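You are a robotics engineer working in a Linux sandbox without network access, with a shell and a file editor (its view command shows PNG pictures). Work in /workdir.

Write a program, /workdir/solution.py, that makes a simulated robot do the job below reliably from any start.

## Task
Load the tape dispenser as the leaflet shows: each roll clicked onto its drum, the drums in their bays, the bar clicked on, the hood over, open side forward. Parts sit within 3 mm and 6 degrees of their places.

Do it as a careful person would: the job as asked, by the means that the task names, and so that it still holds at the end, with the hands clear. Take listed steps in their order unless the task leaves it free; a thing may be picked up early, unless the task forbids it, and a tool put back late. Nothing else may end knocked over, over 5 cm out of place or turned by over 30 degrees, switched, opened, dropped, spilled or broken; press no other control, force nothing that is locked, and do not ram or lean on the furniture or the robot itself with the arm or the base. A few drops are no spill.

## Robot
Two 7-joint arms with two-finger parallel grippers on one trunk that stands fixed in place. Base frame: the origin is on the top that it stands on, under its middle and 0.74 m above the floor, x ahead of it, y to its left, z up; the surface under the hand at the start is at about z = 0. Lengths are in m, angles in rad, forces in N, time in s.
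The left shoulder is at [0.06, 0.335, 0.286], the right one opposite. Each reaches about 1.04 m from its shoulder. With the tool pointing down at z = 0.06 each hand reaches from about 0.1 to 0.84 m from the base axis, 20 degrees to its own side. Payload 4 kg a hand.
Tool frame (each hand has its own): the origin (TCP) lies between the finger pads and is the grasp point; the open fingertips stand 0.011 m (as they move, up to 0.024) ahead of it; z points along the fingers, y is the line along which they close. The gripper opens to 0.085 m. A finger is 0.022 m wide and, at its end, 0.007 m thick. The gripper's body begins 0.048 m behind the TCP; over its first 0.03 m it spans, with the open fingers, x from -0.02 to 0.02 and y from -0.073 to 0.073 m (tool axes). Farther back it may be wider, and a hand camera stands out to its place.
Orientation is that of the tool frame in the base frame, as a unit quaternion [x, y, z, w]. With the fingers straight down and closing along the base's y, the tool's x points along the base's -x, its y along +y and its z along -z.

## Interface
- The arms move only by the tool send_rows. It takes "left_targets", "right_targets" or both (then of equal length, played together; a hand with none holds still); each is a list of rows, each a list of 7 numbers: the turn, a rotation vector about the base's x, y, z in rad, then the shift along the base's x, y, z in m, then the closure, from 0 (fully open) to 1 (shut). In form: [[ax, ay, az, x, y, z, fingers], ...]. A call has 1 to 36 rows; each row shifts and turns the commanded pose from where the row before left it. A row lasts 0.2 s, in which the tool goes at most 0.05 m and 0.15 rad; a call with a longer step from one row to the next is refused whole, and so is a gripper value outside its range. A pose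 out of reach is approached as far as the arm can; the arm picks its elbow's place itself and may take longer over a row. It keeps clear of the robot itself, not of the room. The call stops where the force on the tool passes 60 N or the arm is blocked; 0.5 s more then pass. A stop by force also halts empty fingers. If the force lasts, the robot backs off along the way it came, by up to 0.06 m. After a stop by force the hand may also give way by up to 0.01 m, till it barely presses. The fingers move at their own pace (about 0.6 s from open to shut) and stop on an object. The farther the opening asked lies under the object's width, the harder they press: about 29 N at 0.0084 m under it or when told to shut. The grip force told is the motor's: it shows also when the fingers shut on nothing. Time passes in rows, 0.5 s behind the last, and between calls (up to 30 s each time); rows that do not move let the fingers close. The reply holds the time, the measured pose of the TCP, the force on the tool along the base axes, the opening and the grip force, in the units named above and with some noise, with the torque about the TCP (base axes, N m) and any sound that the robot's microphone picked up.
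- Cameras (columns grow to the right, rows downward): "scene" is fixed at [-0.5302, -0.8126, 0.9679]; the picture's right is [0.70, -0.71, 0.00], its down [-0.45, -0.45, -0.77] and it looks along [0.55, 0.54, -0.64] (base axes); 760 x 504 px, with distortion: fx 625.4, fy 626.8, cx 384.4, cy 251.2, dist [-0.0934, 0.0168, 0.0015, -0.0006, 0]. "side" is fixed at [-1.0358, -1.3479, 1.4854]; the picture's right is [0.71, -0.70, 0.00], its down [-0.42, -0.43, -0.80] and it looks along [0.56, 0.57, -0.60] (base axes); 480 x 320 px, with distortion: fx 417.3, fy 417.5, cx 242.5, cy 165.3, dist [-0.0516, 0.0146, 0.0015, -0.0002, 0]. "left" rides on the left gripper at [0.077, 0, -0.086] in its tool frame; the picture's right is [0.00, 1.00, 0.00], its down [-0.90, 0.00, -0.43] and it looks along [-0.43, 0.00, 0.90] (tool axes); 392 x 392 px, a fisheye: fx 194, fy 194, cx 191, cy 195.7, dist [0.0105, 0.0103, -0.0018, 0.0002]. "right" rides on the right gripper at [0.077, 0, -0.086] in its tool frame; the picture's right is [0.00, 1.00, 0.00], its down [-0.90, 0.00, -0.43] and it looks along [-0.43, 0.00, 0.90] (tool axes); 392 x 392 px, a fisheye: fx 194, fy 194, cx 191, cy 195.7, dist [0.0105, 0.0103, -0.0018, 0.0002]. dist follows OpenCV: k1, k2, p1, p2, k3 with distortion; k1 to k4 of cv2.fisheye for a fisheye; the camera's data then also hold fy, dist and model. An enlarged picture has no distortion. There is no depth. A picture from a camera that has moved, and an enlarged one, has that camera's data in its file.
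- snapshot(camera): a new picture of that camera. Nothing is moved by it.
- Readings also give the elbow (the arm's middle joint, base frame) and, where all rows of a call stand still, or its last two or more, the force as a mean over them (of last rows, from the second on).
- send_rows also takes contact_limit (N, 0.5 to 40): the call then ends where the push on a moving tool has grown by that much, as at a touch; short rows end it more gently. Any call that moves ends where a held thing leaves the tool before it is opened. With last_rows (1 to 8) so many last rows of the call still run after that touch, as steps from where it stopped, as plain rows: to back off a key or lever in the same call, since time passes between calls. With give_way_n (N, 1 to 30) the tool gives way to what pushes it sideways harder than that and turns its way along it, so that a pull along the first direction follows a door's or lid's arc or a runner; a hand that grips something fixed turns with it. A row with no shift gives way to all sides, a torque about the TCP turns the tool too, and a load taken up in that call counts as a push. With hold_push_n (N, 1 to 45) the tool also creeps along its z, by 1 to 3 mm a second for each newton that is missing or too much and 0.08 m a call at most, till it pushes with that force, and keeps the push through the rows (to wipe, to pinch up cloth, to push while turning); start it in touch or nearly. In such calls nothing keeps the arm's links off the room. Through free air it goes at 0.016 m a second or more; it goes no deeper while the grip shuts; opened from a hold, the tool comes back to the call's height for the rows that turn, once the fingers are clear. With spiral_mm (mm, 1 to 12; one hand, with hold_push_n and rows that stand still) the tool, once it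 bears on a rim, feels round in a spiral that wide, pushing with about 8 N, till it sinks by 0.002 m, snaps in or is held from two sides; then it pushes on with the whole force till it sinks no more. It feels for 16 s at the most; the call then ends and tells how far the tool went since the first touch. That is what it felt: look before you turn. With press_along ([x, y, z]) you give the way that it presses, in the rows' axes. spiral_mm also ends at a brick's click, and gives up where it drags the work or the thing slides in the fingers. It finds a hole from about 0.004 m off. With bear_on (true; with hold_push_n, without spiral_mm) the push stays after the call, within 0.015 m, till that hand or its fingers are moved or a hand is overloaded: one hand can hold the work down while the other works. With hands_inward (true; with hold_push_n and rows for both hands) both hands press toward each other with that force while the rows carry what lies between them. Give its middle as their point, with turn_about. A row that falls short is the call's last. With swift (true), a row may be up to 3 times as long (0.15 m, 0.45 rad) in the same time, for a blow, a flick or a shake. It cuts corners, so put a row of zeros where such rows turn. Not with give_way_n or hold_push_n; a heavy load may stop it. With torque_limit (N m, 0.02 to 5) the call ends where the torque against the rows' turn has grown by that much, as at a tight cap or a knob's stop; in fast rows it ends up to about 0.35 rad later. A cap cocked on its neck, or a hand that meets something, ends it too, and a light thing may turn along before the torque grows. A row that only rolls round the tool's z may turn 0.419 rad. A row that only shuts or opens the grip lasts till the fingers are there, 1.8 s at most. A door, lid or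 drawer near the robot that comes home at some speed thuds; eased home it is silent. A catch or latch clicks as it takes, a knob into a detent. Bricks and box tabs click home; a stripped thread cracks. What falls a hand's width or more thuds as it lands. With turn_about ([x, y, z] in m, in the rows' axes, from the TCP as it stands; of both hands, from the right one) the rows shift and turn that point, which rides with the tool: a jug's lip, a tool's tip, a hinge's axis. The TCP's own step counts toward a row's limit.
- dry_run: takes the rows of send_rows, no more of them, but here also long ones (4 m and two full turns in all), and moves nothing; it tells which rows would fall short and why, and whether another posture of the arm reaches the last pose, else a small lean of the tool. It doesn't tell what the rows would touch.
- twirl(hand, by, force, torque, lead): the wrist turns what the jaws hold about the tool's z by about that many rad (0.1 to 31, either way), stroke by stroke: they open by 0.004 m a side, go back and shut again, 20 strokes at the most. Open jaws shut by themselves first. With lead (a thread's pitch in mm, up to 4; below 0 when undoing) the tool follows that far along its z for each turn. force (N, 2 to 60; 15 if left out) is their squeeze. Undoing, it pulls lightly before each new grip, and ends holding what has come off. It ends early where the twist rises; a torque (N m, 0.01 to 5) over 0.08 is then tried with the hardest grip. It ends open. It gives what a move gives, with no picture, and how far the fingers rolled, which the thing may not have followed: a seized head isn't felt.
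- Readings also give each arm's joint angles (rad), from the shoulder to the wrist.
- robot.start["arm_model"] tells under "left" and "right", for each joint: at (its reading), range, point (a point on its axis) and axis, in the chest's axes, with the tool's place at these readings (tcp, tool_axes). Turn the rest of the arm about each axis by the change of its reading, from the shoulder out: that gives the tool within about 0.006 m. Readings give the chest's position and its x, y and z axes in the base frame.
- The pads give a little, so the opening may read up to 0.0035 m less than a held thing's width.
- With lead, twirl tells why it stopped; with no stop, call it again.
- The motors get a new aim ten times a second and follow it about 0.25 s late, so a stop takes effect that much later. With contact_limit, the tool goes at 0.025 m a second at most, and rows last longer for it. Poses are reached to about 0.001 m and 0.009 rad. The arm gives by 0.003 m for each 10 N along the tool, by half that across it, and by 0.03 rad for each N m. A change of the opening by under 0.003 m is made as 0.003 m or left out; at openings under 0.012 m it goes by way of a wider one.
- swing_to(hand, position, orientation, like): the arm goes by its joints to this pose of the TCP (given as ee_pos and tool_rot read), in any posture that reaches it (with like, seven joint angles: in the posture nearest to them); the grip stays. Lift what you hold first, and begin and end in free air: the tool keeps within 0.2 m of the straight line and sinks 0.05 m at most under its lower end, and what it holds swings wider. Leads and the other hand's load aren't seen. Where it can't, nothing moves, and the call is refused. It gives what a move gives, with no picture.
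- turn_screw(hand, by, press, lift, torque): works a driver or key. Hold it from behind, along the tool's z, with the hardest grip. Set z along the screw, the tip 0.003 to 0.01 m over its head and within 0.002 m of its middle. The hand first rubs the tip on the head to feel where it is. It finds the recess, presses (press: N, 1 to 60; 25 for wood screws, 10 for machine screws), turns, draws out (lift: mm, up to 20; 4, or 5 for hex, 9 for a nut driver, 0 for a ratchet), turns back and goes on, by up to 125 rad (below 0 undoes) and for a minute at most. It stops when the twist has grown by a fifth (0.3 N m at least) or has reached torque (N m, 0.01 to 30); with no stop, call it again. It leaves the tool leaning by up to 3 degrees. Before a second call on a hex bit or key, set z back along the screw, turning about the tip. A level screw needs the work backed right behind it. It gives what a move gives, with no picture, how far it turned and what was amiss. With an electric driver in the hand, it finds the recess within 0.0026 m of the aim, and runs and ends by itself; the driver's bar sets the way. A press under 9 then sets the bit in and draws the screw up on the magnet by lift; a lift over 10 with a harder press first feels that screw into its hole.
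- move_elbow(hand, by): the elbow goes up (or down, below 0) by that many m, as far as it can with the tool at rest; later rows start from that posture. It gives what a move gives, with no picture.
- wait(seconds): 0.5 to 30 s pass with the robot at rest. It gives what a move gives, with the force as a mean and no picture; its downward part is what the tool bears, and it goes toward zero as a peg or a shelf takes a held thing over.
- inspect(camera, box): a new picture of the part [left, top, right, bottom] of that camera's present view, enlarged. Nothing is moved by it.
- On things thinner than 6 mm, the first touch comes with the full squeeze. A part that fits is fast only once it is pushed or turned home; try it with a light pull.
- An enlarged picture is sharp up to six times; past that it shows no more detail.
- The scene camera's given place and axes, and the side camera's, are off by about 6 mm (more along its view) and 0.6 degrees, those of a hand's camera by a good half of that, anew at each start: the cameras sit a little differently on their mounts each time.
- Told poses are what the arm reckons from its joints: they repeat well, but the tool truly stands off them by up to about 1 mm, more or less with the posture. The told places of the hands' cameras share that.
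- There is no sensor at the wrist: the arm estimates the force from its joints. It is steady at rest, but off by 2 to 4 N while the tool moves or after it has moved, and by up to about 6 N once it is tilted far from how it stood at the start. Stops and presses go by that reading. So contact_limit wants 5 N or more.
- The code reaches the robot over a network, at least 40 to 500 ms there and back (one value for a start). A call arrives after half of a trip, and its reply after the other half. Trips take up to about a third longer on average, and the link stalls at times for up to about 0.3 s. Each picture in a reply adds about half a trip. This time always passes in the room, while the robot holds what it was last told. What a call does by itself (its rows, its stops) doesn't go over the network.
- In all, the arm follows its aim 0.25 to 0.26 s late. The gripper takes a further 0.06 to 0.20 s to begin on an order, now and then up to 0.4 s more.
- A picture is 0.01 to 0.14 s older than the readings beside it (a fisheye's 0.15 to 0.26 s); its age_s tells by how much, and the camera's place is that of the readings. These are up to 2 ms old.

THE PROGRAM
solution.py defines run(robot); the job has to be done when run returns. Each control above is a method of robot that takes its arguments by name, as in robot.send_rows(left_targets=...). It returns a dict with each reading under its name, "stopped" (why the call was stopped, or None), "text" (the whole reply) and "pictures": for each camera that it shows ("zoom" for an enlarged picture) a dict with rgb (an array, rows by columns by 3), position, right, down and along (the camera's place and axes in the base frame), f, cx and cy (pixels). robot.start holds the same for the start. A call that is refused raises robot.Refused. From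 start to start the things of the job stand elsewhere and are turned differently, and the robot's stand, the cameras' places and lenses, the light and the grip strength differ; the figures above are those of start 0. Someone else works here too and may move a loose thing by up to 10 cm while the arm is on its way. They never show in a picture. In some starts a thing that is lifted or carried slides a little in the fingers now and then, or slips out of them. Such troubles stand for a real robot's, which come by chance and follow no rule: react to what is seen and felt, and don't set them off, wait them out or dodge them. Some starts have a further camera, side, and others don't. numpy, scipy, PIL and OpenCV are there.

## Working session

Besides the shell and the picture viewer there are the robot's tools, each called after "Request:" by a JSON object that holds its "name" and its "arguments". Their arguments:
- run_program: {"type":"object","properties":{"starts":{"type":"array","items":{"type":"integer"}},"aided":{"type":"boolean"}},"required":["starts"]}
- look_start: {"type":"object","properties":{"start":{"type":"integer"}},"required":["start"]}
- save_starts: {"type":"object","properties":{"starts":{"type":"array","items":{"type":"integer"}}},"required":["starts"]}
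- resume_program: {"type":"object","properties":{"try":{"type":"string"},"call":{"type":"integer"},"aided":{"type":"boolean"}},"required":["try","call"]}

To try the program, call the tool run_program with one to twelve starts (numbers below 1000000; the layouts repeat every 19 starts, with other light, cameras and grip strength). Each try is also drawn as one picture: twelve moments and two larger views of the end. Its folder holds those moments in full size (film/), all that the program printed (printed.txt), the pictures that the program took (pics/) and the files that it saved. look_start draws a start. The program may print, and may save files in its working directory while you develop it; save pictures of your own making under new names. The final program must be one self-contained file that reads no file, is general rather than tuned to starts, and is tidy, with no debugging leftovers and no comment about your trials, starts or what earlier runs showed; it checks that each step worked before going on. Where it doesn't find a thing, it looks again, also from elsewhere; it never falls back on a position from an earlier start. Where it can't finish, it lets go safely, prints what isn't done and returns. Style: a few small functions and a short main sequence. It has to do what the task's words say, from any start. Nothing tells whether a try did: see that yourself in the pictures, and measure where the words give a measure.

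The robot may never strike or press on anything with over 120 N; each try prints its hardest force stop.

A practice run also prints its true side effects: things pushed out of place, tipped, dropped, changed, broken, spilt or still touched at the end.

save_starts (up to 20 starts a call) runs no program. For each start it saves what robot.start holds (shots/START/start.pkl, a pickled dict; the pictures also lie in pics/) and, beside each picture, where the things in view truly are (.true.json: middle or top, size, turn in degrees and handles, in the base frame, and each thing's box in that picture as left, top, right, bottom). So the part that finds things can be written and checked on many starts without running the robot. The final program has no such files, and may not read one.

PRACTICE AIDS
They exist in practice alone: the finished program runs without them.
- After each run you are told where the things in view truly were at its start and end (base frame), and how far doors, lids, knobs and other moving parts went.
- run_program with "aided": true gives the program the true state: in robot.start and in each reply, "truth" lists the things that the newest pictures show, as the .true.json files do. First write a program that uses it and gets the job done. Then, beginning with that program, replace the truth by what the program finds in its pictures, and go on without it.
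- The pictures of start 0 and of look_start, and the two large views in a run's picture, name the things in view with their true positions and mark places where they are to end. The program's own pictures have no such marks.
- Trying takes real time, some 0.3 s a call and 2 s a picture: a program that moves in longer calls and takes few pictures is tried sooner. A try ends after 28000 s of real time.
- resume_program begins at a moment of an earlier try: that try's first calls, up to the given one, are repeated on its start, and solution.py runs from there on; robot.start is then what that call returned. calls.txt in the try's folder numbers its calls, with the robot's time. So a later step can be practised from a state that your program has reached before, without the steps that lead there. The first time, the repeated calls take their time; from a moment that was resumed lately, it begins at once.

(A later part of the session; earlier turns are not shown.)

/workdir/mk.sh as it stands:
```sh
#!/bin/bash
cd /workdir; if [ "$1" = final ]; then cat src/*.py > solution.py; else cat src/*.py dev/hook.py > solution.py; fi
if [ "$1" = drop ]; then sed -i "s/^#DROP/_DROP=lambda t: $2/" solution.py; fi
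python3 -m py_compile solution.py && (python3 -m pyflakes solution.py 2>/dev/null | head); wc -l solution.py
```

```bash
cd /workdir; cat src/g_look.py
```

```text
# ---------------------------------------------------------------- looking

# How far a pose may be off: shifts, then turns.
LYING = np.array([5 * MM, 5 * MM, 2.5 * MM, 0.6 * DEG, 0.6 * DEG, 4 * DEG])
LOOSE = np.array([5 * MM, 5 * MM, 5 * MM, 6 * DEG, 6 * DEG, 7 * DEG])
KNOWN = np.array([1.5 * MM, 1.5 * MM, 1.2 * MM, 0.6 * DEG, 0.6 * DEG, 0.8 * DEG])
IN_HAND = np.array([2.5 * MM, 0.8 * MM, 3 * MM, 2 * DEG, 5 * DEG, 2 * DEG])
HANGING = np.array([0.4 * MM, 0.2 * MM, 3 * MM, 0.1 * DEG, 0.3 * DEG, 2 * DEG])
TUMBLED = LOOSE * (1, 1, 1, 2.2, 2.2, 1.5)
# Shares of a model's edges that are found in a picture.
GOOD_FIT, FAIR_FIT, SURE_FIT = 0.4, 0.5, 0.72


class Bench:
    """The robot, and what is known of the things on the table."""

    def __init__(self, robot):
        self.robot, self.state = robot, dict(robot.start)
        self.hands = [Hand(self, side) for side in SIDES]
        self.mounts = {camera: np.eye(4) for camera in robot.start["pictures"]}
        self.things = make_things()
        self.floor, self.sounds = 0.3, ""
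        self.wide_views = [self.view(picture, camera) for camera, picture in robot.start["pictures"].items()]

    def call(self, name, **arguments):
        try:
            reply = getattr(self.robot, name)(**arguments)
        except self.robot.Refused as refusal:
            raise Refusal(str(refusal)) from refusal
        squeezes = {hand: hand.squeeze for hand in self.hands if hand.load}
        self.state.update(reply)
        self.sounds += str(reply.get("heard") or "")
        for hand, squeeze in squeezes.items():
            hand.track_load(squeeze)
        return reply

    def view(self, picture, camera):
        body = np.vstack([MAST] + [balls for hand in self.hands for balls in (hand.chain.column, hand.body())])
        return View(picture, camera, self.mounts, body)

    def snapshot(self, camera):
        return self.view(self.call("snapshot", camera=camera)["pictures"][camera], camera)

    def foreseen(self, hand):
        """The view that a hand's camera would give now, without a new picture."""
        place = zip(("right", "down", "along", "position"), (hand.pose @ hand.eye)[:3].T)
        return self.view({**self.robot.start["pictures"][hand.side], **dict(place)}, hand.side)

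    def zoom(self, hand, thing, rim=0.014):
        """A picture that is filled by the thing and a rim around it."""
        whole = self.foreseen(hand)
        pixels = whole.project(carry(thing.pose, thing.probes))
        pixels = pixels[pixels[:, 0] > -1e3]
        if len(pixels) > 3:
            half = max(np.ptp(pixels, axis=0).max() / 2 + rim * whole.scale(thing.centre), 30)
            middle = ((pixels.min(0) + pixels.max(0)) / 2).clip(half, whole.size - half)
            if half < 125:
                corners = np.r_[middle - half, middle + half].astype(int).tolist()
                return self.view(self.call("inspect", camera=hand.side, box=corners)["pictures"]["zoom"], hand.side)
        return self.snapshot(hand.side)

    def wall(self):
        """A plane behind the leaflet, which stands with its back to the wall."""
        pose = self.things["leaflet"].pose
        if pose is None:
            return np.array([0, 0, 1, 1.0])
        normal = -pose[:3, 1]
        offsets = [0.1 - normal @ pose[:3, 3]] + [0.11 - normal @ hand.chain.points[1] for hand in self.hands]
        return np.r_[normal, max(offsets)]

    def parts(self):
        """The loose parts whose places are known or supposed."""
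        return [thing for thing in self.things.values() if thing.grasps and thing.pose is not None]

    def on_table(self, point, margin=0):
        """Whether a point is over this table, which lies about the leaflet, and not over a neighbour's."""
        x, y, _ = carry(inverse(self.things["leaflet"].pose), point)
        return abs(x) < 0.66 - margin and margin - 0.7 < y < 0.15 - margin

    def unhidden(self, thing, points, eye, through=()):
        """Which points have no other thing in front of them."""
        free = np.ones(len(points), bool)
        for other in self.things.values():
            if other is not thing and other.pose is not None and other not in through:
                back = inverse(other.pose)
                free &= ~hidden(other.shape.solids, carry(back, points), carry(back, eye))
        return free


def match_pose(bench, thing, views, guess, spread, pivot=None, shape=None):
    """The pose near a guess at which a thing fits the views, and the share of its edges that do.

    The pose varies in the axes of the pivot. A seventh value lets a soft ring flatten in the grip.
    """
    shape = shape or thing.model(guess)
    pivot = frame(carry(guess, thing.middle)) if pivot is None else pivot
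    local = inverse(pivot) @ guess
    middle = carry(local, thing.middle)

    def pose_at(values):
        return pivot @ frame(values[:3], values[3:6]) @ local

    def place(values, points):
        points = carry(local, points)
        if len(values) > 6:
            points = middle + (points - middle) * (1, 1 - values[6], 1)
        return carry(pivot @ frame(values[:3], values[3:6]), points)

    def edges_in(values, view):
        eye = view.pose[:3, 3]
        edges = shape.visible(carry(inverse(pose_at(values)), eye))
        edges = edges[view.shows(place(values, edges[:, 0]))]
        return edges[bench.unhidden(thing, place(values, edges[:, 0]), eye)]

    values, share = fit(views, edges_in, place, spread)
    share *= 1.3 if shape is thing.toppled else 1
    sunk = -MM - carry(pose_at(values), thing.shape.skin)[:, 2].min()
    return raised(pose_at(values), max(sunk, 0) if thing.grasps else 0), share


def best_of(bench, thing, views, guesses, spread, pivot=None):
    """The best of the matches near several guesses."""
    return max((match_pose(bench, thing, views, guess, spread, pivot) for guess in guesses), key=lambda f: f[1])


def best_match(bench, thing, view, spreads, pivot=None, shape=None, heights=(0,)):
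    """Corrects a thing's pose, searching ever wider till the fit is sure; tells whether it is there."""
    pose, share = None, GOOD_FIT * thing.clarity
    for (k, spread), height in itertools.product(enumerate(spreads), heights):
        if share < SURE_FIT:
            found, fitting = match_pose(bench, thing, [view], raised(thing.pose, height), spread, pivot, shape)
            if fitting - 0.04 * k > share:
                pose, share = found, fitting - 0.04 * k
    if pose is not None:
        thing.pose = pose
    return pose is not None


def locate(bench, hand, thing, *spreads, heights=(0,)):
    return best_match(bench, thing, bench.zoom(hand, thing), spreads, heights=heights)


def locate_base(bench, hand, base):
    """Tells whether a base is still in its place, unless the hand hides it from its own camera."""
    return share_in_view(bench, base, base.pose, bench.foreseen(hand)) < 0.15 or locate(bench, hand, base, KNOWN, LYING)


def finger_pivot(hand):
    """The tool's axes at the place about which a load turns in the fingers."""
    return hand.pose @ frame(Z * (tip_reach(hand.opening) - 5 * MM))


def locate_load(bench, hand):
    """Measures how the load sits in the fingers."""
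    thing, view = hand.load, bench.zoom(hand, hand.load)
    hand.check_load()
    spreads = [IN_HAND] if hand.grasp.within else [IN_HAND, IN_HAND * (3, 1, 3, 1, 3, 1)]
    if thing.soft:
        spreads = [np.r_[spread * (1, 2, 1, 1, 1, 1), 0.03] for spread in spreads]
    elif thing.kind == "hood":
        spreads = [HANGING, HANGING * (1, 1, 3, 1, 1, 1), *spreads]
    shape = thing.pinched if abs(hand.grip[1, 2]) > 0.9 else None
    found = best_match(bench, thing, view, spreads, finger_pivot(hand), shape)
    hand.grip = inverse(hand.pose) @ thing.pose
    hand.check_load(unseen=not found)
    hand.felt = thing.pose
    return found


def locate_swung(bench, hand):
    """Measures how far a toppled hood has swung upright about its knob in being lifted."""
    hood, view = hand.load, bench.zoom(hand, hand.load, 0.05)
    pivot, axis = finger_pivot(hand), unit(np.cross(hood.pose[:3, 2], Z)) @ hand.pose[:3, :3]
    guesses = [pivot @ spin(angle * DEG, axis) @ inverse(pivot) @ hood.pose for angle in range(0, 91, 10)]
    hood.pose = best_of(bench, hood, [view], guesses, IN_HAND, pivot)[0]
    hand.grip = inverse(hand.pose) @ hood.pose


def outlooks(point, distances, eye):
    """Tool poses from which the hand's camera looks at a point."""
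    directions = [Z] + [carry(turn @ spin(slope * DEG, Y), Z) for slope in (22, 42) for turn in yaws(40)]
    return np.array([axes_frame(unit(np.cross(d, X)), -d, point + distance * d) @ roll @ frame(-eye[:3, 3])
                     for d in directions for distance in distances for roll in yaws(72)])


def go_look(bench, point, distance, earlier, thing=None, hands=None):
    """Brings a camera to a clear view of a point that differs from the earlier ones."""
    mount = bench.hands[0].eye
    tools = outlooks(point, (distance, 1.45 * distance), mount)
    eyes = carry(tools, mount[:3, 3])
    cost = 2 * np.linalg.norm(eyes - point, axis=1) / distance
    cost += [4 * np.mean(~bench.unhidden(thing, point + 0.03 * np.array([X, Y, -X, -Y]), eye)) for eye in eyes]
    for view in earlier:
        cost += 2.5 * np.exp(-np.sum((eyes - view.pose[:3, 3]) ** 2, 1) / (0.5 * distance) ** 2)
        cost += 1.5 * np.exp(-apart(tools @ mount, view.pose)[1] ** 2)
    choices = []
    for hand in hands or bench.hands:
        room = Room(hand, other_arm=False)
        effort, joints = room.rate(tools, hand.carried(), least=0.03)
        effort[carry(tools, hand.carried()[:, :3])[..., 2].min(1) < bench.floor + 0.015] = np.inf
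        total = cost + 0.5 * effort + 3 * bool(hand.load) + 0.25 * np.abs(joints - hand.joints).max(1)
        choices += [(total[k], hand, joints[k]) for k in np.argsort(total)[:3] if total[k] < np.inf]
    for _, hand, joints in sorted(choices, key=lambda choice: choice[0]):
        load = hand.load
        try:
            travel(hand, joints)
            return hand
        except Trouble:
            if hand.load is not load:
                raise
    return None


def share_in_view(bench, thing, pose, view):
    points = carry(pose, thing.probes)
    return np.mean(view.shows(points, 12) & bench.unhidden(thing, points, view.pose[:3, 3]))


def in_sight(bench, hand, thing):
    view = bench.foreseen(hand)
    ray = view.pose[:3, 3] - thing.centre
    return share_in_view(bench, thing, thing.pose, view) > 0.8 and np.linalg.norm(ray) < 0.6 and unit(ray)[2] > 0.6


def open_side_votes(bench, hood, pose, view):
    """Evidence for a pose of the hood, against that pose turned about.

    The sheet over the open side ends high up, the back wall at the foot.
    Lines that fall on one another, or on the lid's edges, tell nothing.
    """
    heights = [(-1, 75), (1, 0), (1, 75), (-1, 0), (1, 110), (-1, 110)]
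    lines = carry(pose, np.array([lattice(range(-84, 85, 4), [53.5 * side], z) for side, z in heights]) * MM)
    pixels, votes = view.project(lines), 0
    for k, sign in enumerate((1, 1, -1, -1)):
        gaps = cdist(pixels[k], np.delete(pixels, k, 0).reshape(-1, 2)).min(1) / view.scale(pose[:3, 3])
        points = lines[k][(gaps > 6 * MM) & view.shows(lines[k]) & bench.unhidden(hood, lines[k], view.pose[:3, 3])]
        if len(points) > 12:
            edges = np.stack([points, 0 * points + pose[:3, 0]], 1)
            offset, trust = Outline(view, edges, lambda _, places: places, np.zeros(1)).match(3 * MM)
            votes += sign * np.mean((trust > 0.3) & (np.abs(offset - np.median(offset)) < 0.8 * MM))
    return votes


def match_lying(bench, bar, views, pose):
    """The best fit of the bar flat or on edge, on the table or on a plate, under a supposed pose."""
    heading = np.arctan2(pose[1, 0], pose[0, 0]) * Z
    guesses = [frame((*pose[:2, 3], z * MM), heading) @ rest for rest, _ in bar.rests for z in (0, PLATE_Z)]
    return best_of(bench, bar, views, guesses, LYING)


def knob_end(bench, hood, views, pose):
    """Of a toppled hood's pose and that pose end for end, the one that its knob bears out, and by how much."""
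    middle, knob = frame(carry(pose, 56 * MM * Z)), Shape(KNOB, {}, step=4)
    poses, merits = [pose, middle @ QUARTERS[2] @ inverse(middle) @ pose], []
    for option in poses:
        tip = carry(option, [KNOB_TOP * MM * Z])
        shown = any(view.shows(tip) & bench.unhidden(hood, tip, view.pose[:3, 3]) for view in views)
        merits.append(match_pose(bench, hood, views, option, KNOWN, shape=knob)[1] if shown else 0.2)
    return poses[np.argmax(merits)], np.ptp(merits)


def judge_hood(bench, hood, views, pose, share):
    """Settles which side is the open one."""
    toppled, lead = hood.lies_toppled(pose), 1
    if toppled:
        pose, lead = knob_end(bench, hood, views, pose)
    votes = sum(open_side_votes(bench, hood, pose, view) for view in views)
    if toppled or apart(pose, hood.last_pose)[0] < 0.04:
        votes += 2 * pose[:3, 0] @ hood.last_pose[:3, 0]
    return pose @ QUARTERS[0 if votes > 0 else 2], share, min(0.1 * abs(votes), lead) / len(views)


def judge(bench, thing, views, spread):
    """The pose and share of a fit, and by how much it beats the thing turned about or its look-alikes."""
    pose, share = match_pose(bench, thing, views, thing.pose, spread)
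    if thing.kind == "bar":
        # Its shadow can pass for one of its faces, so a pose in which it can rest counts for more.
        lying = match_lying(bench, thing, views, pose)
        pose, share = lying if lying[1] > share - 0.12 else (pose, share)
    if thing.kind == "hood":
        return judge_hood(bench, thing, views, pose, share)
    if thing.sided:
        turned, rival = match_pose(bench, thing, views, pose @ QUARTERS[2], spread)
        return pose if share > rival else turned, max(share, rival), abs(share - rival) / 2
    rivals = [match_pose(bench, thing, views, thing.pose, spread, shape=other.shape)[1]
              for other in bench.things.values() if other.soft and thing.soft and other is not thing
              and not (other.identified and thing.identified)]
    return pose, share, share - max(rivals, default=0)


def study(bench, thing, spread, views=None):
    """Checks a supposed pose of a thing in close views; tells whether it is there."""
    views = views or [bench.zoom(hand, thing) for hand in bench.hands if in_sight(bench, hand, thing)]
    for _ in range(5):
        if len(views) > (thing.sided or thing.clarity < 1):
            pose, share, lead = judge(bench, thing, views, spread)
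            shown = max(share_in_view(bench, thing, pose, view) for view in views)
            if shown < 0.4 or thing.sided and pose[2, 2] < -0.2:
                share = 0
            if share > (FAIR_FIT if len(views) > 1 else SURE_FIT) and lead > 0.1 / len(views):
                thing.pose, thing.sure, thing.identified = pose, True, True
                return True
            if len(views) > 1 and (share < GOOD_FIT * min(1, 0.3 * len(views)) or lead < -0.03):
                break
        if hand := go_look(bench, thing.centre, 0.27, views, thing):
            views.append(bench.zoom(hand, thing))
    return False


def examine(bench, thing):
    """Looks from three sides for a thing that lies near its supposed place, whichever way up."""
    views = []
    for _ in range(3):
        if hand := go_look(bench, thing.centre, 0.27, views, thing):
            views.append(bench.zoom(hand, thing, 0.04))
    count = 3000
    rests = np.array([rest for rest, _ in thing.rests])[RANDOM.integers(len(thing.rests), size=count)]
    poses = frame(0 * Z, RANDOM.uniform(0, 7, (count, 1)) * Z) @ rests
    shifts = (thing.centre - carry(poses, thing.middle) + RANDOM.normal(size=(count, 3)) * 0.012) * (1, 1, 0)
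    if thing.grasps:
        poses[::2, :3, :3] = Rotation.random(count // 2, RANDOM).as_matrix()
        shifts[::2] = thing.centre - carry(poses[::2], thing.middle) + RANDOM.normal(size=(count // 2, 3)) * 0.014
    poses[:, :3, 3] += shifts
    if len(views) > 1:
        guesses = [thing.pose, *rummage(thing.model(thing.pose), views, poses)]
        thing.pose = best_of(bench, thing, views, guesses, LOOSE)[0]
    return study(bench, thing, LOOSE, views)


def likeliest(bench, thing, views, found):
    """Scored poses, corrected by wide views and weighed by how well they fit them, the best first."""
    fits = [(score, *match_pose(bench, thing, views, pose, LYING)) for score, pose in found]
    return sorted(((score * share ** 2, pose) for score, pose, share in fits), key=lambda entry: -entry[0])


def identify(bench, thing, top, heights=()):
    """Tries the likeliest places of a thing in a top view: upright, or fallen onto one of some heights."""
    taken = [other.centre for other in bench.things.values() if other.sure and other.kind == thing.kind]
    rests = [(raised(rest, height), turn) for height in heights for rest, turn in thing.rests]
    found = [(score, pose) for score, pose in top.candidates(thing, rests or thing.rests[:1], 12)
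             if bench.on_table(carry(pose, thing.middle))
             and all(np.linalg.norm(carry(pose, thing.middle) - centre) > 0.025 for centre in taken)]
    if heights and thing.sided:
        found = likeliest(bench, thing, [view for view in top.views if view.camera in SIDES], found)
    for score, thing.pose in found[:3]:
        if score > 0.3 * found[0][0] and (examine(bench, thing) if heights else study(bench, thing, LYING)):
            return True
    thing.pose = None
    return False


def known_points(bench):
    """Points on the known things, but for those on which others may lie."""
    known = [t for t in bench.things.values() if t.pose is not None and t.name not in ("dispenser", "board", "hood")]
    return np.vstack([carry(thing.pose, thing.shape.skin) for thing in known] + [-Z])


def sweep(bench, points, distance):
    """Wide pictures of some points, each from a new side."""
    views = []
    for point in points:
        if hand := go_look(bench, point, distance, views):
            views.append(bench.snapshot(hand.side))
    return views


def table_points(bench, offsets):
    return [carry(bench.things["leaflet"].pose, (x, -0.28, 0)) for x in offsets]


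def find_nearby(bench, thing, pose):
    thing.pose = pose
    if thing.centre[2] < 0.11 and study(bench, thing, LOOSE):
        return True
    spot, thing.pose = thing.centre * (1, 1, 0), None
    spots, heights = [spot] * 4, (0, 0.016, 0.04, 0.07) if thing.grasps else (0,)
    if thing.kind == "hood":
        spots, heights = [spot] * 2 + [spot + side * 0.14 * pose[:3, 1] * (1, 1, 0) for side in (1, 1, -1, -1)], (0,)
    top = TopView(sweep(bench, spots, 0.36), spot[:2] + [[-0.3], [0.3]], known_points(bench))
    return identify(bench, thing, top, heights)


def find_anywhere(bench, thing):
    views = sweep(bench, table_points(bench, np.arange(-0.6, 0.7, 0.2)), 0.4)
    views += [bench.snapshot(camera) for camera in bench.mounts if camera not in SIDES]
    return identify(bench, thing, TopView(views, TABLE_AREA, known_points(bench)), (0, 0.016))


def find(bench, thing):
    """Looks for a thing that isn't where it was: at that place, near it, then all over the table.

    If it hasn't moved after all, it is hard to make out, and poorer fits will do from then on.
    """
    last = thing.last_pose = thing.last_pose if thing.pose is None else thing.pose
    leads = [] if thing.pose is None else [thing.pose]
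    if thing.missed_at is not None and np.linalg.norm((thing.missed_at - last)[:2, 3]) > 0.1:
        leads.append(thing.missed_at)
    thing.sure, thing.missed_at = False, None
    if not (any(find_nearby(bench, thing, pose) for pose in leads) or find_anywhere(bench, thing)):
        raise Missing(f"the {thing.name} can't be found")
    thing.pose = max((thing.pose @ twin for twin in thing.twins), key=lambda pose: pose[:3, 2] @ last[:3, 2])
    if apart(last, thing.pose)[0] < 4 * MM:
        thing.clarity = max(0.6, thing.clarity - 0.2)


def calibrate(bench, hand):
    """Finds how the camera sits on the hand, from views of the dispenser; takes wide pictures too."""
    dispenser, views, sightings = bench.things["dispenser"], [], []
    points = dispenser.probes[::5]
    for distance in (0.3, 0.25, 0.36, 0.25, 0.3, 0.25, 0.36, 0.3):
        if len(sightings) < 5 and go_look(bench, dispenser.centre, distance, views, dispenser, [hand]):
            views.append(bench.zoom(hand, dispenser))
            if len(views) < 3:
                bench.wide_views.append(bench.snapshot(hand.side))
            guesses = [dispenser.pose @ turn for turn in QUARTERS[:1 if dispenser.sure else 3:2]]
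            pose, share = best_of(bench, dispenser, views[-1:], guesses, LYING * (1, 1, 2, 1, 1, 1))
            if share > GOOD_FIT and share_in_view(bench, dispenser, pose, views[-1]) > 0.4:
                dispenser.pose, dispenser.sure = pose, True
                sightings.append((views[-1].told, carry(inverse(views[-1].pose) @ pose, points)))
    if len(sightings) < 3:
        raise Trouble(f"the {hand.side} camera got no good views of the dispenser")

    def misses(values):
        mount, pose = frame(values[:3], values[3:6]), dispenser.pose @ frame(values[6:9], values[9:])
        errors = [(carry(told @ mount, seen) - carry(pose, points)).ravel() for told, seen in sightings]
        off_table = pose[2] * (0.2, 0.2, 0, 2)
        return np.r_[np.concatenate(errors) / len(points) ** 0.5, off_table, 0.1 * values[:3], 0.05 * values[3:6]] / MM

    values = least_squares(misses, np.zeros(12), loss="soft_l1", f_scale=0.1).x
    bench.mounts[hand.side] = frame(values[:3], values[3:6])
    dispenser.pose = dispenser.pose @ frame(values[6:9], values[9:])


def look_round(bench):
    """Takes wide pictures from high up, with the wrists turned three ways."""
    for hand in bench.hands:
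        hand.move(raised(hand.pose, max(0.35 - hand.pose[2, 3], 0.01)))
    for hand in bench.hands:
        out = (hand.pose[:3, 3] - hand.chain.points[0])[:2]
        joints = hand.chain.facing(np.arctan2(out[1], out[0]).clip(-1.2, 1.2), 0.12, 1.3)[0]
        for roll in np.array([2.1, 0, -2.1]) * (1 if hand.joints[6] > 0 else -1):
            joints[6] = roll
            travel(hand, joints)
            bench.wide_views.append(bench.snapshot(hand.side))


def get_bearings(bench):
    """Finds the dispenser and the leaflet that stands by it, and calibrates both hand cameras."""
    look_round(bench)
    top = TopView(bench.wide_views, TABLE_AREA, -Z[None])
    views = [view for view in bench.wide_views if view.camera in SIDES]
    dispenser = bench.things["dispenser"]
    for thing in (dispenser, bench.things["leaflet"]):
        found = [(score, pose) for score, pose in top.candidates(thing, thing.rests)
                 if thing is dispenser or apart(pose, dispenser.pose)[0] < 0.65]
        if not found:
            raise Missing(f"the {thing.name} can't be found")
        thing.pose, thing.sure = likeliest(bench, thing, views, found)[0][1], False
    bench.floor = 0.155
    for hand in bench.hands:
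        calibrate(bench, hand)


def survey(bench):
    """Finds the things on the table that aren't known yet."""
    things, carton = bench.things, bench.things["carton"]
    bench.wide_views += sweep(bench, table_points(bench, (-0.55, -0.4, 0.5)), 0.4)
    top = TopView(bench.wide_views, TABLE_AREA, known_points(bench))
    for score, pose in top.candidates(carton, carton.rests)[:1]:
        carton.pose = pose if score > 0.15 else None
    loose = [t for t in things.values() if t.pose is None and t is not carton and not t.pinched]
    for thing in [t for t in loose if not identify(bench, t, top)]:
        find(bench, thing)
    bench.floor = 0.145
```

```bash
cd /workdir; awk 'length>120{print FILENAME": "FNR}' src/*.py; ./mk.sh; cat dev/hook.py | head -120
```

```text
2249 solution.py


# ======== development hook ========
import time as _t, pickle as _pk, traceback as _tb, os as _os
_L=open('log.txt','w'); _S=dict(n=0,truth={},bench=None)
np.set_printoptions(suppress=True,linewidth=200,precision=2)
def _log(*a):
    b=_S['bench']; _L.write(f"{b.state['clock'] if b else 0:7.1f} "+' '.join(str(x) for x in a)+'\n'); _L.flush()
_print=print; _R=np.random.default_rng(); _DROP=None
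#DROP
def print(*a):
    _log('PRINT',*a); _S['np']=_S.get('np',0)+1
    if _S['np']<=(0 if _DROP else 4): _print(f"{_S['bench'].state['clock']:.0f}",*a)
    if _S['np']>(24 if _DROP else 14): raise RuntimeError('too many troubles')
_call=Bench.call
def _c(self,name,**k):
    _S['bench']=self
    with open('state.pkl','ab') as f:
        if not _S.get('dumped'):
            _S['dumped']=1; st=dict(self.robot.start); st['pictures']={c:{**p,'rgb':p['rgb'].shape} for c,p in st['pictures'].items()}; _pk.dump(st,f)
        _pk.dump(dict(clock=self.state['clock'],things={n:(t.pose,t.sure) for n,t in self.things.items()},mounts=dict(self.mounts),floor=self.floor,
            hands=[(h.asked,h.load and h.load.name,h.grip,h.width) for h in self.hands]),f)
    try: r=_call(self,name,**k)
    except Refusal as e: _log('REFUSED',name,k.get('hand'),np.round(k.get('like',[]),2),str(e)[:100]); raise
    for t in r.get('truth') or []:
        o=_S['truth'].get(t['name']); _S['truth'][t['name']]=t
        if o and 'centre' in t and any(w in t['name'] for w in('board','dispenser','leaflet','carton')) and np.linalg.norm(np.subtract(t['centre'],o['centre']))>.0018: _log('  MOVED',t['name'],(np.subtract(t['centre'],o['centre']))*1000)
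    for h in self.hands:
        if h.load and not h.other.load and _S.get('drop',{}).get(h.load.name) is not None and name!='inspect':
            _S['drop'][h.load.name]-=1
            if _S['drop'][h.load.name]<0:
                _S['drop'][h.load.name]=None; _log('DROP',h.load.name,h.load.centre,f'{np.degrees(np.arccos(h.load.pose[2,2])):.0f}deg')
                self.state.update(self.robot.send_rows(**{h.side+'_targets':[[0]*6+[1-min(OPEN,h.opening+.014)/OPEN]]*3+[[0]*6+[1-h.asked/OPEN]]*4}))
    ex=[l for l in r['text'].split('\n') if l and not l.startswith(('clock','left_','right_','chest','left joints allow','right joints allow','left joints','right joints','stopped in','heard'))] if name in('send_rows','swing_to') else []
    if r.get('stopped') or r.get('heard') or ex: _log('   !',name,(r.get('stopped') or '')[:90],r.get('heard') or '',' | '.join(ex)[:200])
    return r
Bench.call=_c
_TN={'12 mm roll':'narrow','24 mm roll':'medium','36 mm roll':'wide'}
def _truth(thing):
    key=_TN.get(thing.name,thing.name.replace('loaded ',''))
    for n,t in _S['truth'].items():
        if key in n: return t
_mp=match_pose
def match_pose(bench,thing,views,guess,spread,pivot=None,shape=None):
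    t0=_t.process_time(); pose,share=_mp(bench,thing,views,guess,spread,pivot,shape); _S['n']+=1; t=_truth(thing); e=''
    if t: e=f"err {(carry(pose,thing.middle)-t['centre'])*1000} tilt {np.degrees(np.arccos(np.clip(pose[2,2],-1,1))):.1f}/{t['tilt']} yaw {np.degrees(np.arctan2(pose[1,0],pose[0,0])):.1f}/{t['yaw']}"
    _log(f"  fit#{_S['n']} {thing.name}{'*' if shape else ''} {views[-1].camera[0]}{len(views)} share {share:.2f} d {(carry(pose,thing.middle)-carry(guess,thing.middle))*1000} {np.degrees(apart(pose,guess)[1]):.1f}deg",e,f'{_t.process_time()-t0:.1f}s')
    v=views[-1]; sh=shape or thing.shape; ed=sh.visible(carry(inverse(pose),v.pose[:3,3])); p=carry(pose,ed[:,0]); p=p[v.shows(p)]; p=p[bench.unhidden(thing,p,v.pose[:3,3])]
    im=cv2.resize(v.rgb[:,:,::-1],None,fx=1.5,fy=1.5,interpolation=cv2.INTER_CUBIC)
    for u in v.project(p): cv2.circle(im,tuple(np.round(((u+.5)*1.5-.5)*16).astype(int)),11,(0,255,0),-1,cv2.LINE_AA,4)
    cv2.imwrite(f"f{_S['n']:03}.jpg",im)
    with open('fits.pkl','ab') as f:
        _pk.dump(dict(n=_S['n'],name=thing.name,guess=guess,spread=spread,pivot=pivot,pose=pose,share=share,rival=shape is not None,truth=t,things={k:x.pose for k,x in bench.things.items()},mounts=dict(bench.mounts),
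          views=[{k:(cv2.imencode('.png',x)[1] if k=='rgb' else x) for k,x in vars(w).items() if k not in('cache','mounts')} for w in views]),f)
    return pose,share
def _wrap(name,show=lambda *a,**k:'',after=lambda r,*a,**k:''):
    f=globals()[name]
    def g(*a,**k):
        if name!='follow': _log(name,show(*a,**k))
        t0=_t.process_time(); r=f(*a,**k); x=after(r,*a,**k)
        if x: _log(' ->',name,x)
        return r
    globals()[name]=g
def _tilt(p): return f'{np.degrees(np.arccos(np.clip(-p[2,2],-1,1))):.0f}deg'
_wrap('locate_load',lambda b,h:f'{h.opening*1000:.1f} {h.squeeze}')
_wrap('travel',lambda h,g,**k:f"{h.side} {g} {h.chain.forward(g)[0][0,:3,3]} {_tilt(h.chain.forward(g)[0][0])}",lambda r,h,g,**k:f'dq {h.joints-g}' if np.abs(h.joints-g).max()>0.25 else '')
_wrap('follow',lambda h,g:h.side,lambda r,*a:'' if r else 'NO WAY'); _wrap('pick',lambda b,t,g:t.name); _wrap('hand_over',lambda b,h,g:h.side); _wrap('find',lambda b,t:t.name)
_wrap('put',lambda b,h,g,*a:f'{h.load.name} {h.side}'); _wrap('set_down',lambda b,h,*a:h.side)
_wrap('press',lambda b,d,*a:d.name,lambda r,*a:f'click {r}'); _wrap('calibrate',lambda b,h:h.side,lambda r,b,h:f"{b.mounts[h.side][:3,3]*1000} {turn_between(np.eye(4),b.mounts[h.side])/DEG}")
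_wrap('sink',lambda h,t,s:f'off {(h.pose-t)[:3,3]*1000} {turn_between(t,h.pose)/DEG}',lambda r,h,t,s:f"{r} off {(h.pose-t)[:3,3]*1000} {turn_between(t,h.pose)/DEG} F {h.reading('ft_force')}")
_wrap('study',lambda b,t,*a:f'{t.name} {t.centre}',lambda r,*a:str(r)); _wrap('examine',lambda b,t:f'{t.name} {t.centre}'); _wrap('judge',lambda *a:'',lambda r,*a:f'{r[1]:.2f} {r[2]:.2f}')
_wrap('slide_clear',lambda b,t,g:f'{t.centre}',lambda r,b,t,g:f'{t.centre}'); _wrap('slide_ends',lambda h:'',lambda r,h:f'{len(r)}'); _wrap('knob_end',lambda *a:'',lambda r,*a:f'{r[1]:.2f}')
_wrap('feels_seated',lambda *a:'',lambda r,b,h:f'{r} top {carry(h.pose,.135*Z)[2]*1000-149:.1f}')
_wrap('open_side_votes',lambda *a:'',lambda r,*a:f'{r:.2f}')
_off=offsets
def offsets(t,g):
    r=_off(t,g); _log(f'  offsets {t.name} {r[0]*1000:.1f} {r[1]*1000:.1f} {r[2]/DEG:.1f}'); return r
_th=Hand.take_hold
def _t2(self,t,g):
    _log('  hold off',carry(inverse(t.pose@g.tool),self.pose[:3,3])*1000,self.joints)
    _th(self,t,g)
    if t.soft: _log(f'  grip {self.asked*1000:.2f} {self.opening*1000:.1f}/{self.squeeze}')
    if _DROP and t.name not in _S.setdefault('drop',{}) and _R.uniform()<_DROP(t): _S['drop'][t.name]=int(_R.integers(2,8))
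Hand.take_hold=_t2
_so=Hand.set_opening
def _s2(self,o):
    a=(self.opening,self.squeeze); _so(self,o)
    if self.squeeze>0.5 or a[1]>0.5: _log(f'  width {self.side} {a[0]*1000:.1f}/{a[1]} -> {self.opening*1000:.1f}/{self.squeeze}')
Hand.set_opening=_s2
_cand=TopView.candidates
def _c2(self,*a,**k):
    t0=_t.process_time(); r=_cand(self,*a,**k); _log('  cands',[(round(s,3),*p[:2,3].round(2).tolist()) for s,p in r[:4]],f'{_t.process_time()-t0:.1f}s'); return r
TopView.candidates=_c2
_run=run
def run(robot):
    for t in robot.start.get('truth') or []: _S['truth'][t['name']]=t
    try: _run(robot)
    except Exception as e: _log(_tb.format_exc()); _print('EXC',repr(e))
    _print('troubles',_S.get('np',0))
    import resource; _log('END cpu',_t.process_time(),'rss',resource.getrusage(0).ru_maxrss//1024)
```

Request:
{"name": "run_program", "arguments": {"starts": [148,149,150,151,152,153,154,155], "aided": true}}

```text
start 148: the program ran to its end; ended at 1256 s after 556 calls; force stops 0; side effects: feed rail is still touched; picture: runs/068_start148/film.png
truly, at the start (base frame, m): bench tape dispenser middle [0.297, 0.162, 0.042], turned 130.0 degrees; yellow drum middle [0.445, 0.385, 0.019], turned -82.0 degrees; red drum middle [0.579, 0.287, 0.029], turned -138.0 degrees; blue drum middle [0.503, 0.219, 0.035], turned -138.0 degrees; clear dust hood middle [0.11, -0.069, 0.068], turned 49.0 degrees; narrow tape roll middle [0.468, 0.575, 0.006], turned -109.0 degrees; medium tape roll middle [0.291, 0.423, 0.012], turned 114.0 degrees; wide tape roll middle [0.039, 0.142, 0.018], turned 64.0 degrees; tape rest bar middle [0.023, -0.164, 0.006], turned 140.0 degrees; leaflet middle [0.4, -0.093, 0.133], turned -135.0 degrees
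truly, at the end (base frame, m): bench tape dispenser middle [0.297, 0.162, 0.042], turned 130.0 degrees; yellow drum middle [0.323, 0.106, 0.07], turned -140.0 degrees; red drum middle [0.292, 0.142, 0.07], turned -140.0 degrees; blue drum middle [0.254, 0.188, 0.07], turned 40.0 degrees; clear dust hood middle [0.294, 0.499, 0.068], turned 135.0 degrees; narrow tape roll middle [0.323, 0.106, 0.07], turned 40.0 degrees; medium tape roll middle [0.292, 0.142, 0.07], turned 40.0 degrees; wide tape roll middle [0.254, 0.188, 0.07], turned -140.0 degrees; tape rest bar middle [0.284, 0.175, 0.379], turned 175.0 degrees; leaflet middle [0.4, -0.093, 0.133], turned -135.0 degrees
652 the hood isn't where it was; trying again
716 the fingers missed the bar; trying again
878 the bar slipped out; trying again
949 the bar didn't click, and is to be turned over; beginning the step anew
EXC RuntimeError('too many troubles')
troubles 15

start 149: the program ran to its end; ended at 895 s after 477 calls; force stops 0; side effects: none; picture: runs/068_start149/film.png
truly, at the start (base frame, m): bench tape dispenser middle [0.298, -0.282, 0.042], turned 28.0 degrees; yellow drum middle [0.35, 0.166, 0.023], turned -89.0 degrees; red drum middle [0.351, 0.064, 0.029], turned -89.0 degrees; blue drum middle [0.478, 0.052, 0.031], turned -55.0 degrees; clear dust hood middle [0.351, -0.492, 0.068], turned -8.0 degrees; narrow tape roll middle [0.187, 0.093, 0.006], turned -23.0 degrees; medium tape roll middle [0.181, -0.042, 0.012], turned -176.0 degrees; wide tape roll middle [0.155, -0.556, 0.018], turned 163.0 degrees; tape rest bar middle [0.32, -0.741, 0.006], turned -112.0 degrees; leaflet middle [0.594, -0.228, 0.133], turned -86.0 degrees; loading board middle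 [0.351, 0.064, 0.007], turned -89.0 degrees
truly, at the end (base frame, m): bench tape dispenser middle [0.298, -0.282, 0.042], turned 28.0 degrees; yellow drum middle [0.238, -0.296, 0.07], turned 118.0 degrees; red drum middle [0.28, -0.273, 0.07], turned 118.0 degrees; blue drum middle [0.333, -0.245, 0.07], turned 118.0 degrees; clear dust hood middle [0.291, -0.268, 0.082], turned 28.0 degrees; narrow tape roll middle [0.238, -0.296, 0.07], turned 118.0 degrees; medium tape roll middle [0.28, -0.273, 0.07], turned -62.0 degrees; wide tape roll middle [0.333, -0.245, 0.07], turned 118.0 degrees; tape rest bar middle [0.331, -0.344, 0.058], turned 28.0 degrees; leaflet middle [0.594, -0.228, 0.133], turned -86.0 degrees; loading board middle [0.351, 0.063, 0.007], turned -89.0 degrees
192 the 12 mm roll isn't where it was; trying again
troubles 1

start 150: the program ran to its end; ended at 1135 s after 545 calls; force stops 0; side effects: none; picture: runs/068_start150/film.png
truly, at the start (base frame, m): bench tape dispenser middle [0.244, 0.115, 0.042], turned -93.0 degrees; yellow drum middle [0.544, 0.384, 0.019], turned 14.0 degrees; red drum middle [0.355, 0.39, 0.029], turned -90.0 degrees; blue drum middle [0.355, 0.288, 0.035], turned -90.0 degrees; clear dust hood middle [0.348, -0.125, 0.068], turned -93.0 degrees; narrow tape roll middle [0.076, 0.474, 0.006], turned 33.0 degrees; medium tape roll middle [0.207, 0.325, 0.012], turned 37.0 degrees; wide tape roll middle [0.359, -0.347, 0.018], turned -17.0 degrees; tape rest bar middle [0.16, -0.216, 0.006], turned 1.0 degrees; leaflet middle [0.548, 0.096, 0.133], turned -88.0 degrees; sealed tape carton middle [0.61, 0.63, 0.055], turned -84.0 degrees; loading board middle [0.355, 0.39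, 0.007], turned -90.0 degrees
truly, at the end (base frame, m): bench tape dispenser middle [0.244, 0.115, 0.042], turned -93.0 degrees; yellow drum middle [0.262, 0.175, 0.07], turned 177.0 degrees; red drum middle [0.261, 0.126, 0.07], turned -3.0 degrees; blue drum middle [0.258, 0.066, 0.07], turned -2.0 degrees; clear dust hood middle [0.26, 0.115, 0.082], turned -93.0 degrees; narrow tape roll middle [0.262, 0.175, 0.07], turned 177.0 degrees; medium tape roll middle [0.261, 0.126, 0.07], turned 177.0 degrees; wide tape roll middle [0.258, 0.066, 0.07], turned -2.0 degrees; tape rest bar middle [0.174, 0.119, 0.058], turned -92.0 degrees; leaflet middle [0.548, 0.096, 0.133], turned -88.0 degrees; loading board middle [0.356, 0.39, 0.007], turned -90.0 degrees
425 the 24 mm roll isn't where it was; trying again
832 the bar slipped out; trying again
992 the hood slipped out; trying again
troubles 3

start 151: the program ran to its end; ended at 908 s after 452 calls; force stops 0; side effects: none; picture: runs/068_start151/film.png
truly, at the start (base frame, m): bench tape dispenser middle [0.473, -0.058, 0.042], turned -11.0 degrees; yellow drum middle [0.986, -0.062, 0.019], turned 93.0 degrees; red drum middle [0.779, -0.053, 0.029], turned -176.0 degrees; blue drum middle [0.677, -0.06, 0.035], turned -176.0 degrees; clear dust hood middle [0.217, -0.078, 0.068], turned -101.0 degrees; narrow tape roll middle [0.458, 0.138, 0.006], turned 76.0 degrees; medium tape roll middle [0.734, 0.117, 0.012], turned 17.0 degrees; wide tape roll middle [0.387, 0.27, 0.018], turned -160.0 degrees; tape rest bar middle [0.214, 0.058, 0.006], turned 177.0 degrees; leaflet middle [0.534, -0.301, 0.133], turned -176.0 degrees
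truly, at the end (base frame, m): bench tape dispenser middle [0.473, -0.058, 0.042], turned -11.0 degrees; yellow drum middle [0.417, -0.032, 0.07], turned 79.0 degrees; red drum middle [0.464, -0.04, 0.07], turned -101.0 degrees; blue drum middle [0.523, -0.051, 0.07], turned 79.0 degrees; clear dust hood middle [0.476, -0.044, 0.082], turned -11.0 degrees; narrow tape roll middle [0.417, -0.032, 0.07], turned 79.0 degrees; medium tape roll middle [0.464, -0.04, 0.07], turned 79.0 degrees; wide tape roll middle [0.523, -0.051, 0.07], turned -101.0 degrees; tape rest bar middle [0.46, -0.127, 0.058], turned 169.0 degrees; leaflet middle [0.534, -0.301, 0.133], turned -176.0 degrees; loading board middle [0.784, -0.052, 0.007], turned -176.0 degrees
troubles 0

start 152: the program ran to its end; ended at 787 s after 431 calls; force stops 0; side effects: none; picture: runs/068_start152/film.png
truly, at the start (base frame, m): bench tape dispenser middle [0.244, -0.004, 0.042], turned 168.0 degrees; yellow drum middle [0.416, 0.412, 0.023], turned -105.0 degrees; red drum middle [0.389, 0.314, 0.029], turned -105.0 degrees; blue drum middle [0.362, 0.216, 0.035], turned -105.0 degrees; clear dust hood middle [0.394, -0.314, 0.068], turned -96.0 degrees; narrow tape roll middle [0.22, 0.457, 0.006], turned -78.0 degrees; medium tape roll middle [0.194, 0.219, 0.012], turned 33.0 degrees; wide tape roll middle [0.167, -0.235, 0.018], turned -107.0 degrees; tape rest bar middle [0.168, -0.464, 0.006], turned -44.0 degrees; leaflet middle [0.603, 0.048, 0.133], turned -93.0 degrees; loading board middle [0.389, 0.314, 0.007], turned -105.0 degrees
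truly, at the end (base frame, m): bench tape dispenser middle [0.244, -0.004, 0.042], turned 168.0 degrees; yellow drum middle [0.299, -0.032, 0.07], turned -102.0 degrees; red drum middle [0.252, -0.023, 0.07], turned -102.0 degrees; blue drum middle [0.194, -0.01, 0.07], turned -102.0 degrees; clear dust hood middle [0.241, -0.019, 0.082], turned 168.0 degrees; narrow tape roll middle [0.299, -0.032, 0.07], turned -102.0 degrees; medium tape roll middle [0.252, -0.023, 0.07], turned 78.0 degrees; wide tape roll middle [0.194, -0.01, 0.07], turned 78.0 degrees; tape rest bar middle [0.259, 0.064, 0.058], turned 168.0 degrees; loading board middle [0.39, 0.314, 0.007], turned -105.0 degrees; leaflet middle [0.603, 0.048, 0.133], turned -93.0 degrees
363 the 24 mm roll slipped out; trying again
troubles 1

start 153: the program ran to its end; ended at 843 s after 480 calls; force stops 0; side effects: none; picture: runs/068_start153/film.png
truly, at the start (base frame, m): bench tape dispenser middle [0.3, -0.263, 0.042], turned 84.0 degrees; yellow drum middle [0.362, 0.307, 0.023], turned -91.0 degrees; red drum middle [0.43, -0.048, 0.025], turned 6.0 degrees; blue drum middle [0.326, -0.067, 0.031], turned -104.0 degrees; clear dust hood middle [0.294, -0.617, 0.068], turned 15.0 degrees; narrow tape roll middle [0.19, 0.234, 0.006], turned -79.0 degrees; medium tape roll middle [0.156, 0.079, 0.012], turned 23.0 degrees; wide tape roll middle [0.029, -0.207, 0.018], turned 100.0 degrees; tape rest bar middle [0.204, -0.45, 0.006], turned 36.0 degrees; leaflet middle [0.602, -0.129, 0.133], turned -93.0 degrees; loading board middle [0.36, 0.205, 0.007], turned -91.0 degrees
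truly, at the end (base frame, m): bench tape dispenser middle [0.3, -0.263, 0.042], turned 84.0 degrees; yellow drum middle [0.277, -0.321, 0.07], turned 174.0 degrees; red drum middle [0.283, -0.273, 0.07], turned -6.0 degrees; blue drum middle [0.289, -0.214, 0.07], turned 174.0 degrees; clear dust hood middle [0.284, -0.261, 0.082], turned 84.0 degrees; narrow tape roll middle [0.277, -0.321, 0.07], turned 174.0 degrees; medium tape roll middle [0.283, -0.273, 0.07], turned -6.0 degrees; wide tape roll middle [0.289, -0.214, 0.07], turned -6.0 degrees; tape rest bar middle [0.369, -0.271, 0.058], turned 84.0 degrees; leaflet middle [0.602, -0.129, 0.133], turned -93.0 degrees; loading board middle [0.361, 0.205, 0.007], turned -91.0 degrees
271 the loaded yellow drum slipped out; trying again
troubles 1

start 154: the program ran to its end; ended at 863 s after 484 calls; force stops 0; side effects: none; picture: runs/068_start154/film.png
truly, at the start (base frame, m): bench tape dispenser middle [0.219, 0.279, 0.042], turned 94.0 degrees; yellow drum middle [0.494, 0.554, 0.019], turned -147.0 degrees; red drum middle [0.252, 0.596, 0.025], turned 95.0 degrees; blue drum middle [0.355, 0.488, 0.035], turned -90.0 degrees; clear dust hood middle [0.378, 0.025, 0.068], turned -79.0 degrees; narrow tape roll middle [0.134, 0.745, 0.006], turned -12.0 degrees; medium tape roll middle [0.15, 0.551, 0.012], turned -4.0 degrees; wide tape roll middle [0.164, 0.054, 0.018], turned 166.0 degrees; tape rest bar middle [0.163, -0.072, 0.006], turned -161.0 degrees; loading board middle [0.355, 0.59, 0.007], turned -90.0 degrees; leaflet middle [0.562, 0.256, 0.133], turned -90.0 degrees
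truly, at the end (base frame, m): bench tape dispenser middle [0.219, 0.279, 0.042], turned 94.0 degrees; yellow drum middle [0.207, 0.218, 0.07], turned 4.0 degrees; red drum middle [0.204, 0.266, 0.07], turned 4.0 degrees; blue drum middle [0.199, 0.326, 0.07], turned -176.0 degrees; clear dust hood middle [0.202, 0.277, 0.082], turned 94.0 degrees; narrow tape roll middle [0.207, 0.218, 0.07], turned -176.0 degrees; medium tape roll middle [0.204, 0.266, 0.07], turned -176.0 degrees; wide tape roll middle [0.199, 0.326, 0.07], turned -176.0 degrees; tape rest bar middle [0.288, 0.284, 0.058], turned 94.0 degrees; leaflet middle [0.562, 0.256, 0.133], turned -90.0 degrees; loading board middle [0.355, 0.591, 0.007], turned -90.0 degrees
troubles 0

start 155: the program ran to its end; ended at 925 s after 438 calls; force stops 0; side effects: none; picture: runs/068_start155/film.png
truly, at the start (base frame, m): bench tape dispenser middle [0.246, -0.205, 0.042], turned -79.0 degrees; yellow drum middle [0.355, 0.239, 0.023], turned -82.0 degrees; red drum middle [0.37, 0.138, 0.029], turned -82.0 degrees; blue drum middle [0.427, -0.085, 0.031], turned 48.0 degrees; clear dust hood middle [0.392, -0.478, 0.068], turned -117.0 degrees; narrow tape roll middle [0.221, 0.224, 0.006], turned -69.0 degrees; medium tape roll middle [0.152, 0.004, 0.012], turned 93.0 degrees; wide tape roll middle [0.133, -0.471, 0.018], turned -164.0 degrees; tape rest bar middle [0.143, -0.625, 0.006], turned 22.0 degrees; leaflet middle [0.608, -0.203, 0.133], turned -88.0 degrees; loading board middle [0.37, 0.138, 0.007], turned -82.0 degrees
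truly, at the end (base frame, m): bench tape dispenser middle [0.246, -0.205, 0.042], turned -79.0 degrees; yellow drum middle [0.251, -0.144, 0.07], turned 11.0 degrees; red drum middle [0.259, -0.19, 0.07], turned -169.0 degrees; blue drum middle [0.27, -0.25, 0.07], turned -169.0 degrees; clear dust hood middle [0.262, -0.203, 0.082], turned -79.0 degrees; narrow tape roll middle [0.251, -0.144, 0.07], turned 11.0 degrees; medium tape roll middle [0.259, -0.19, 0.07], turned 11.0 degrees; wide tape roll middle [0.27, -0.25, 0.07], turned 11.0 degrees; tape rest bar middle [0.177, -0.219, 0.058], turned -79.0 degrees; leaflet middle [0.608, -0.203, 0.133], turned -88.0 degrees; loading board middle [0.37, 0.138, 0.007], turned -82.0 degrees
troubles 0
```

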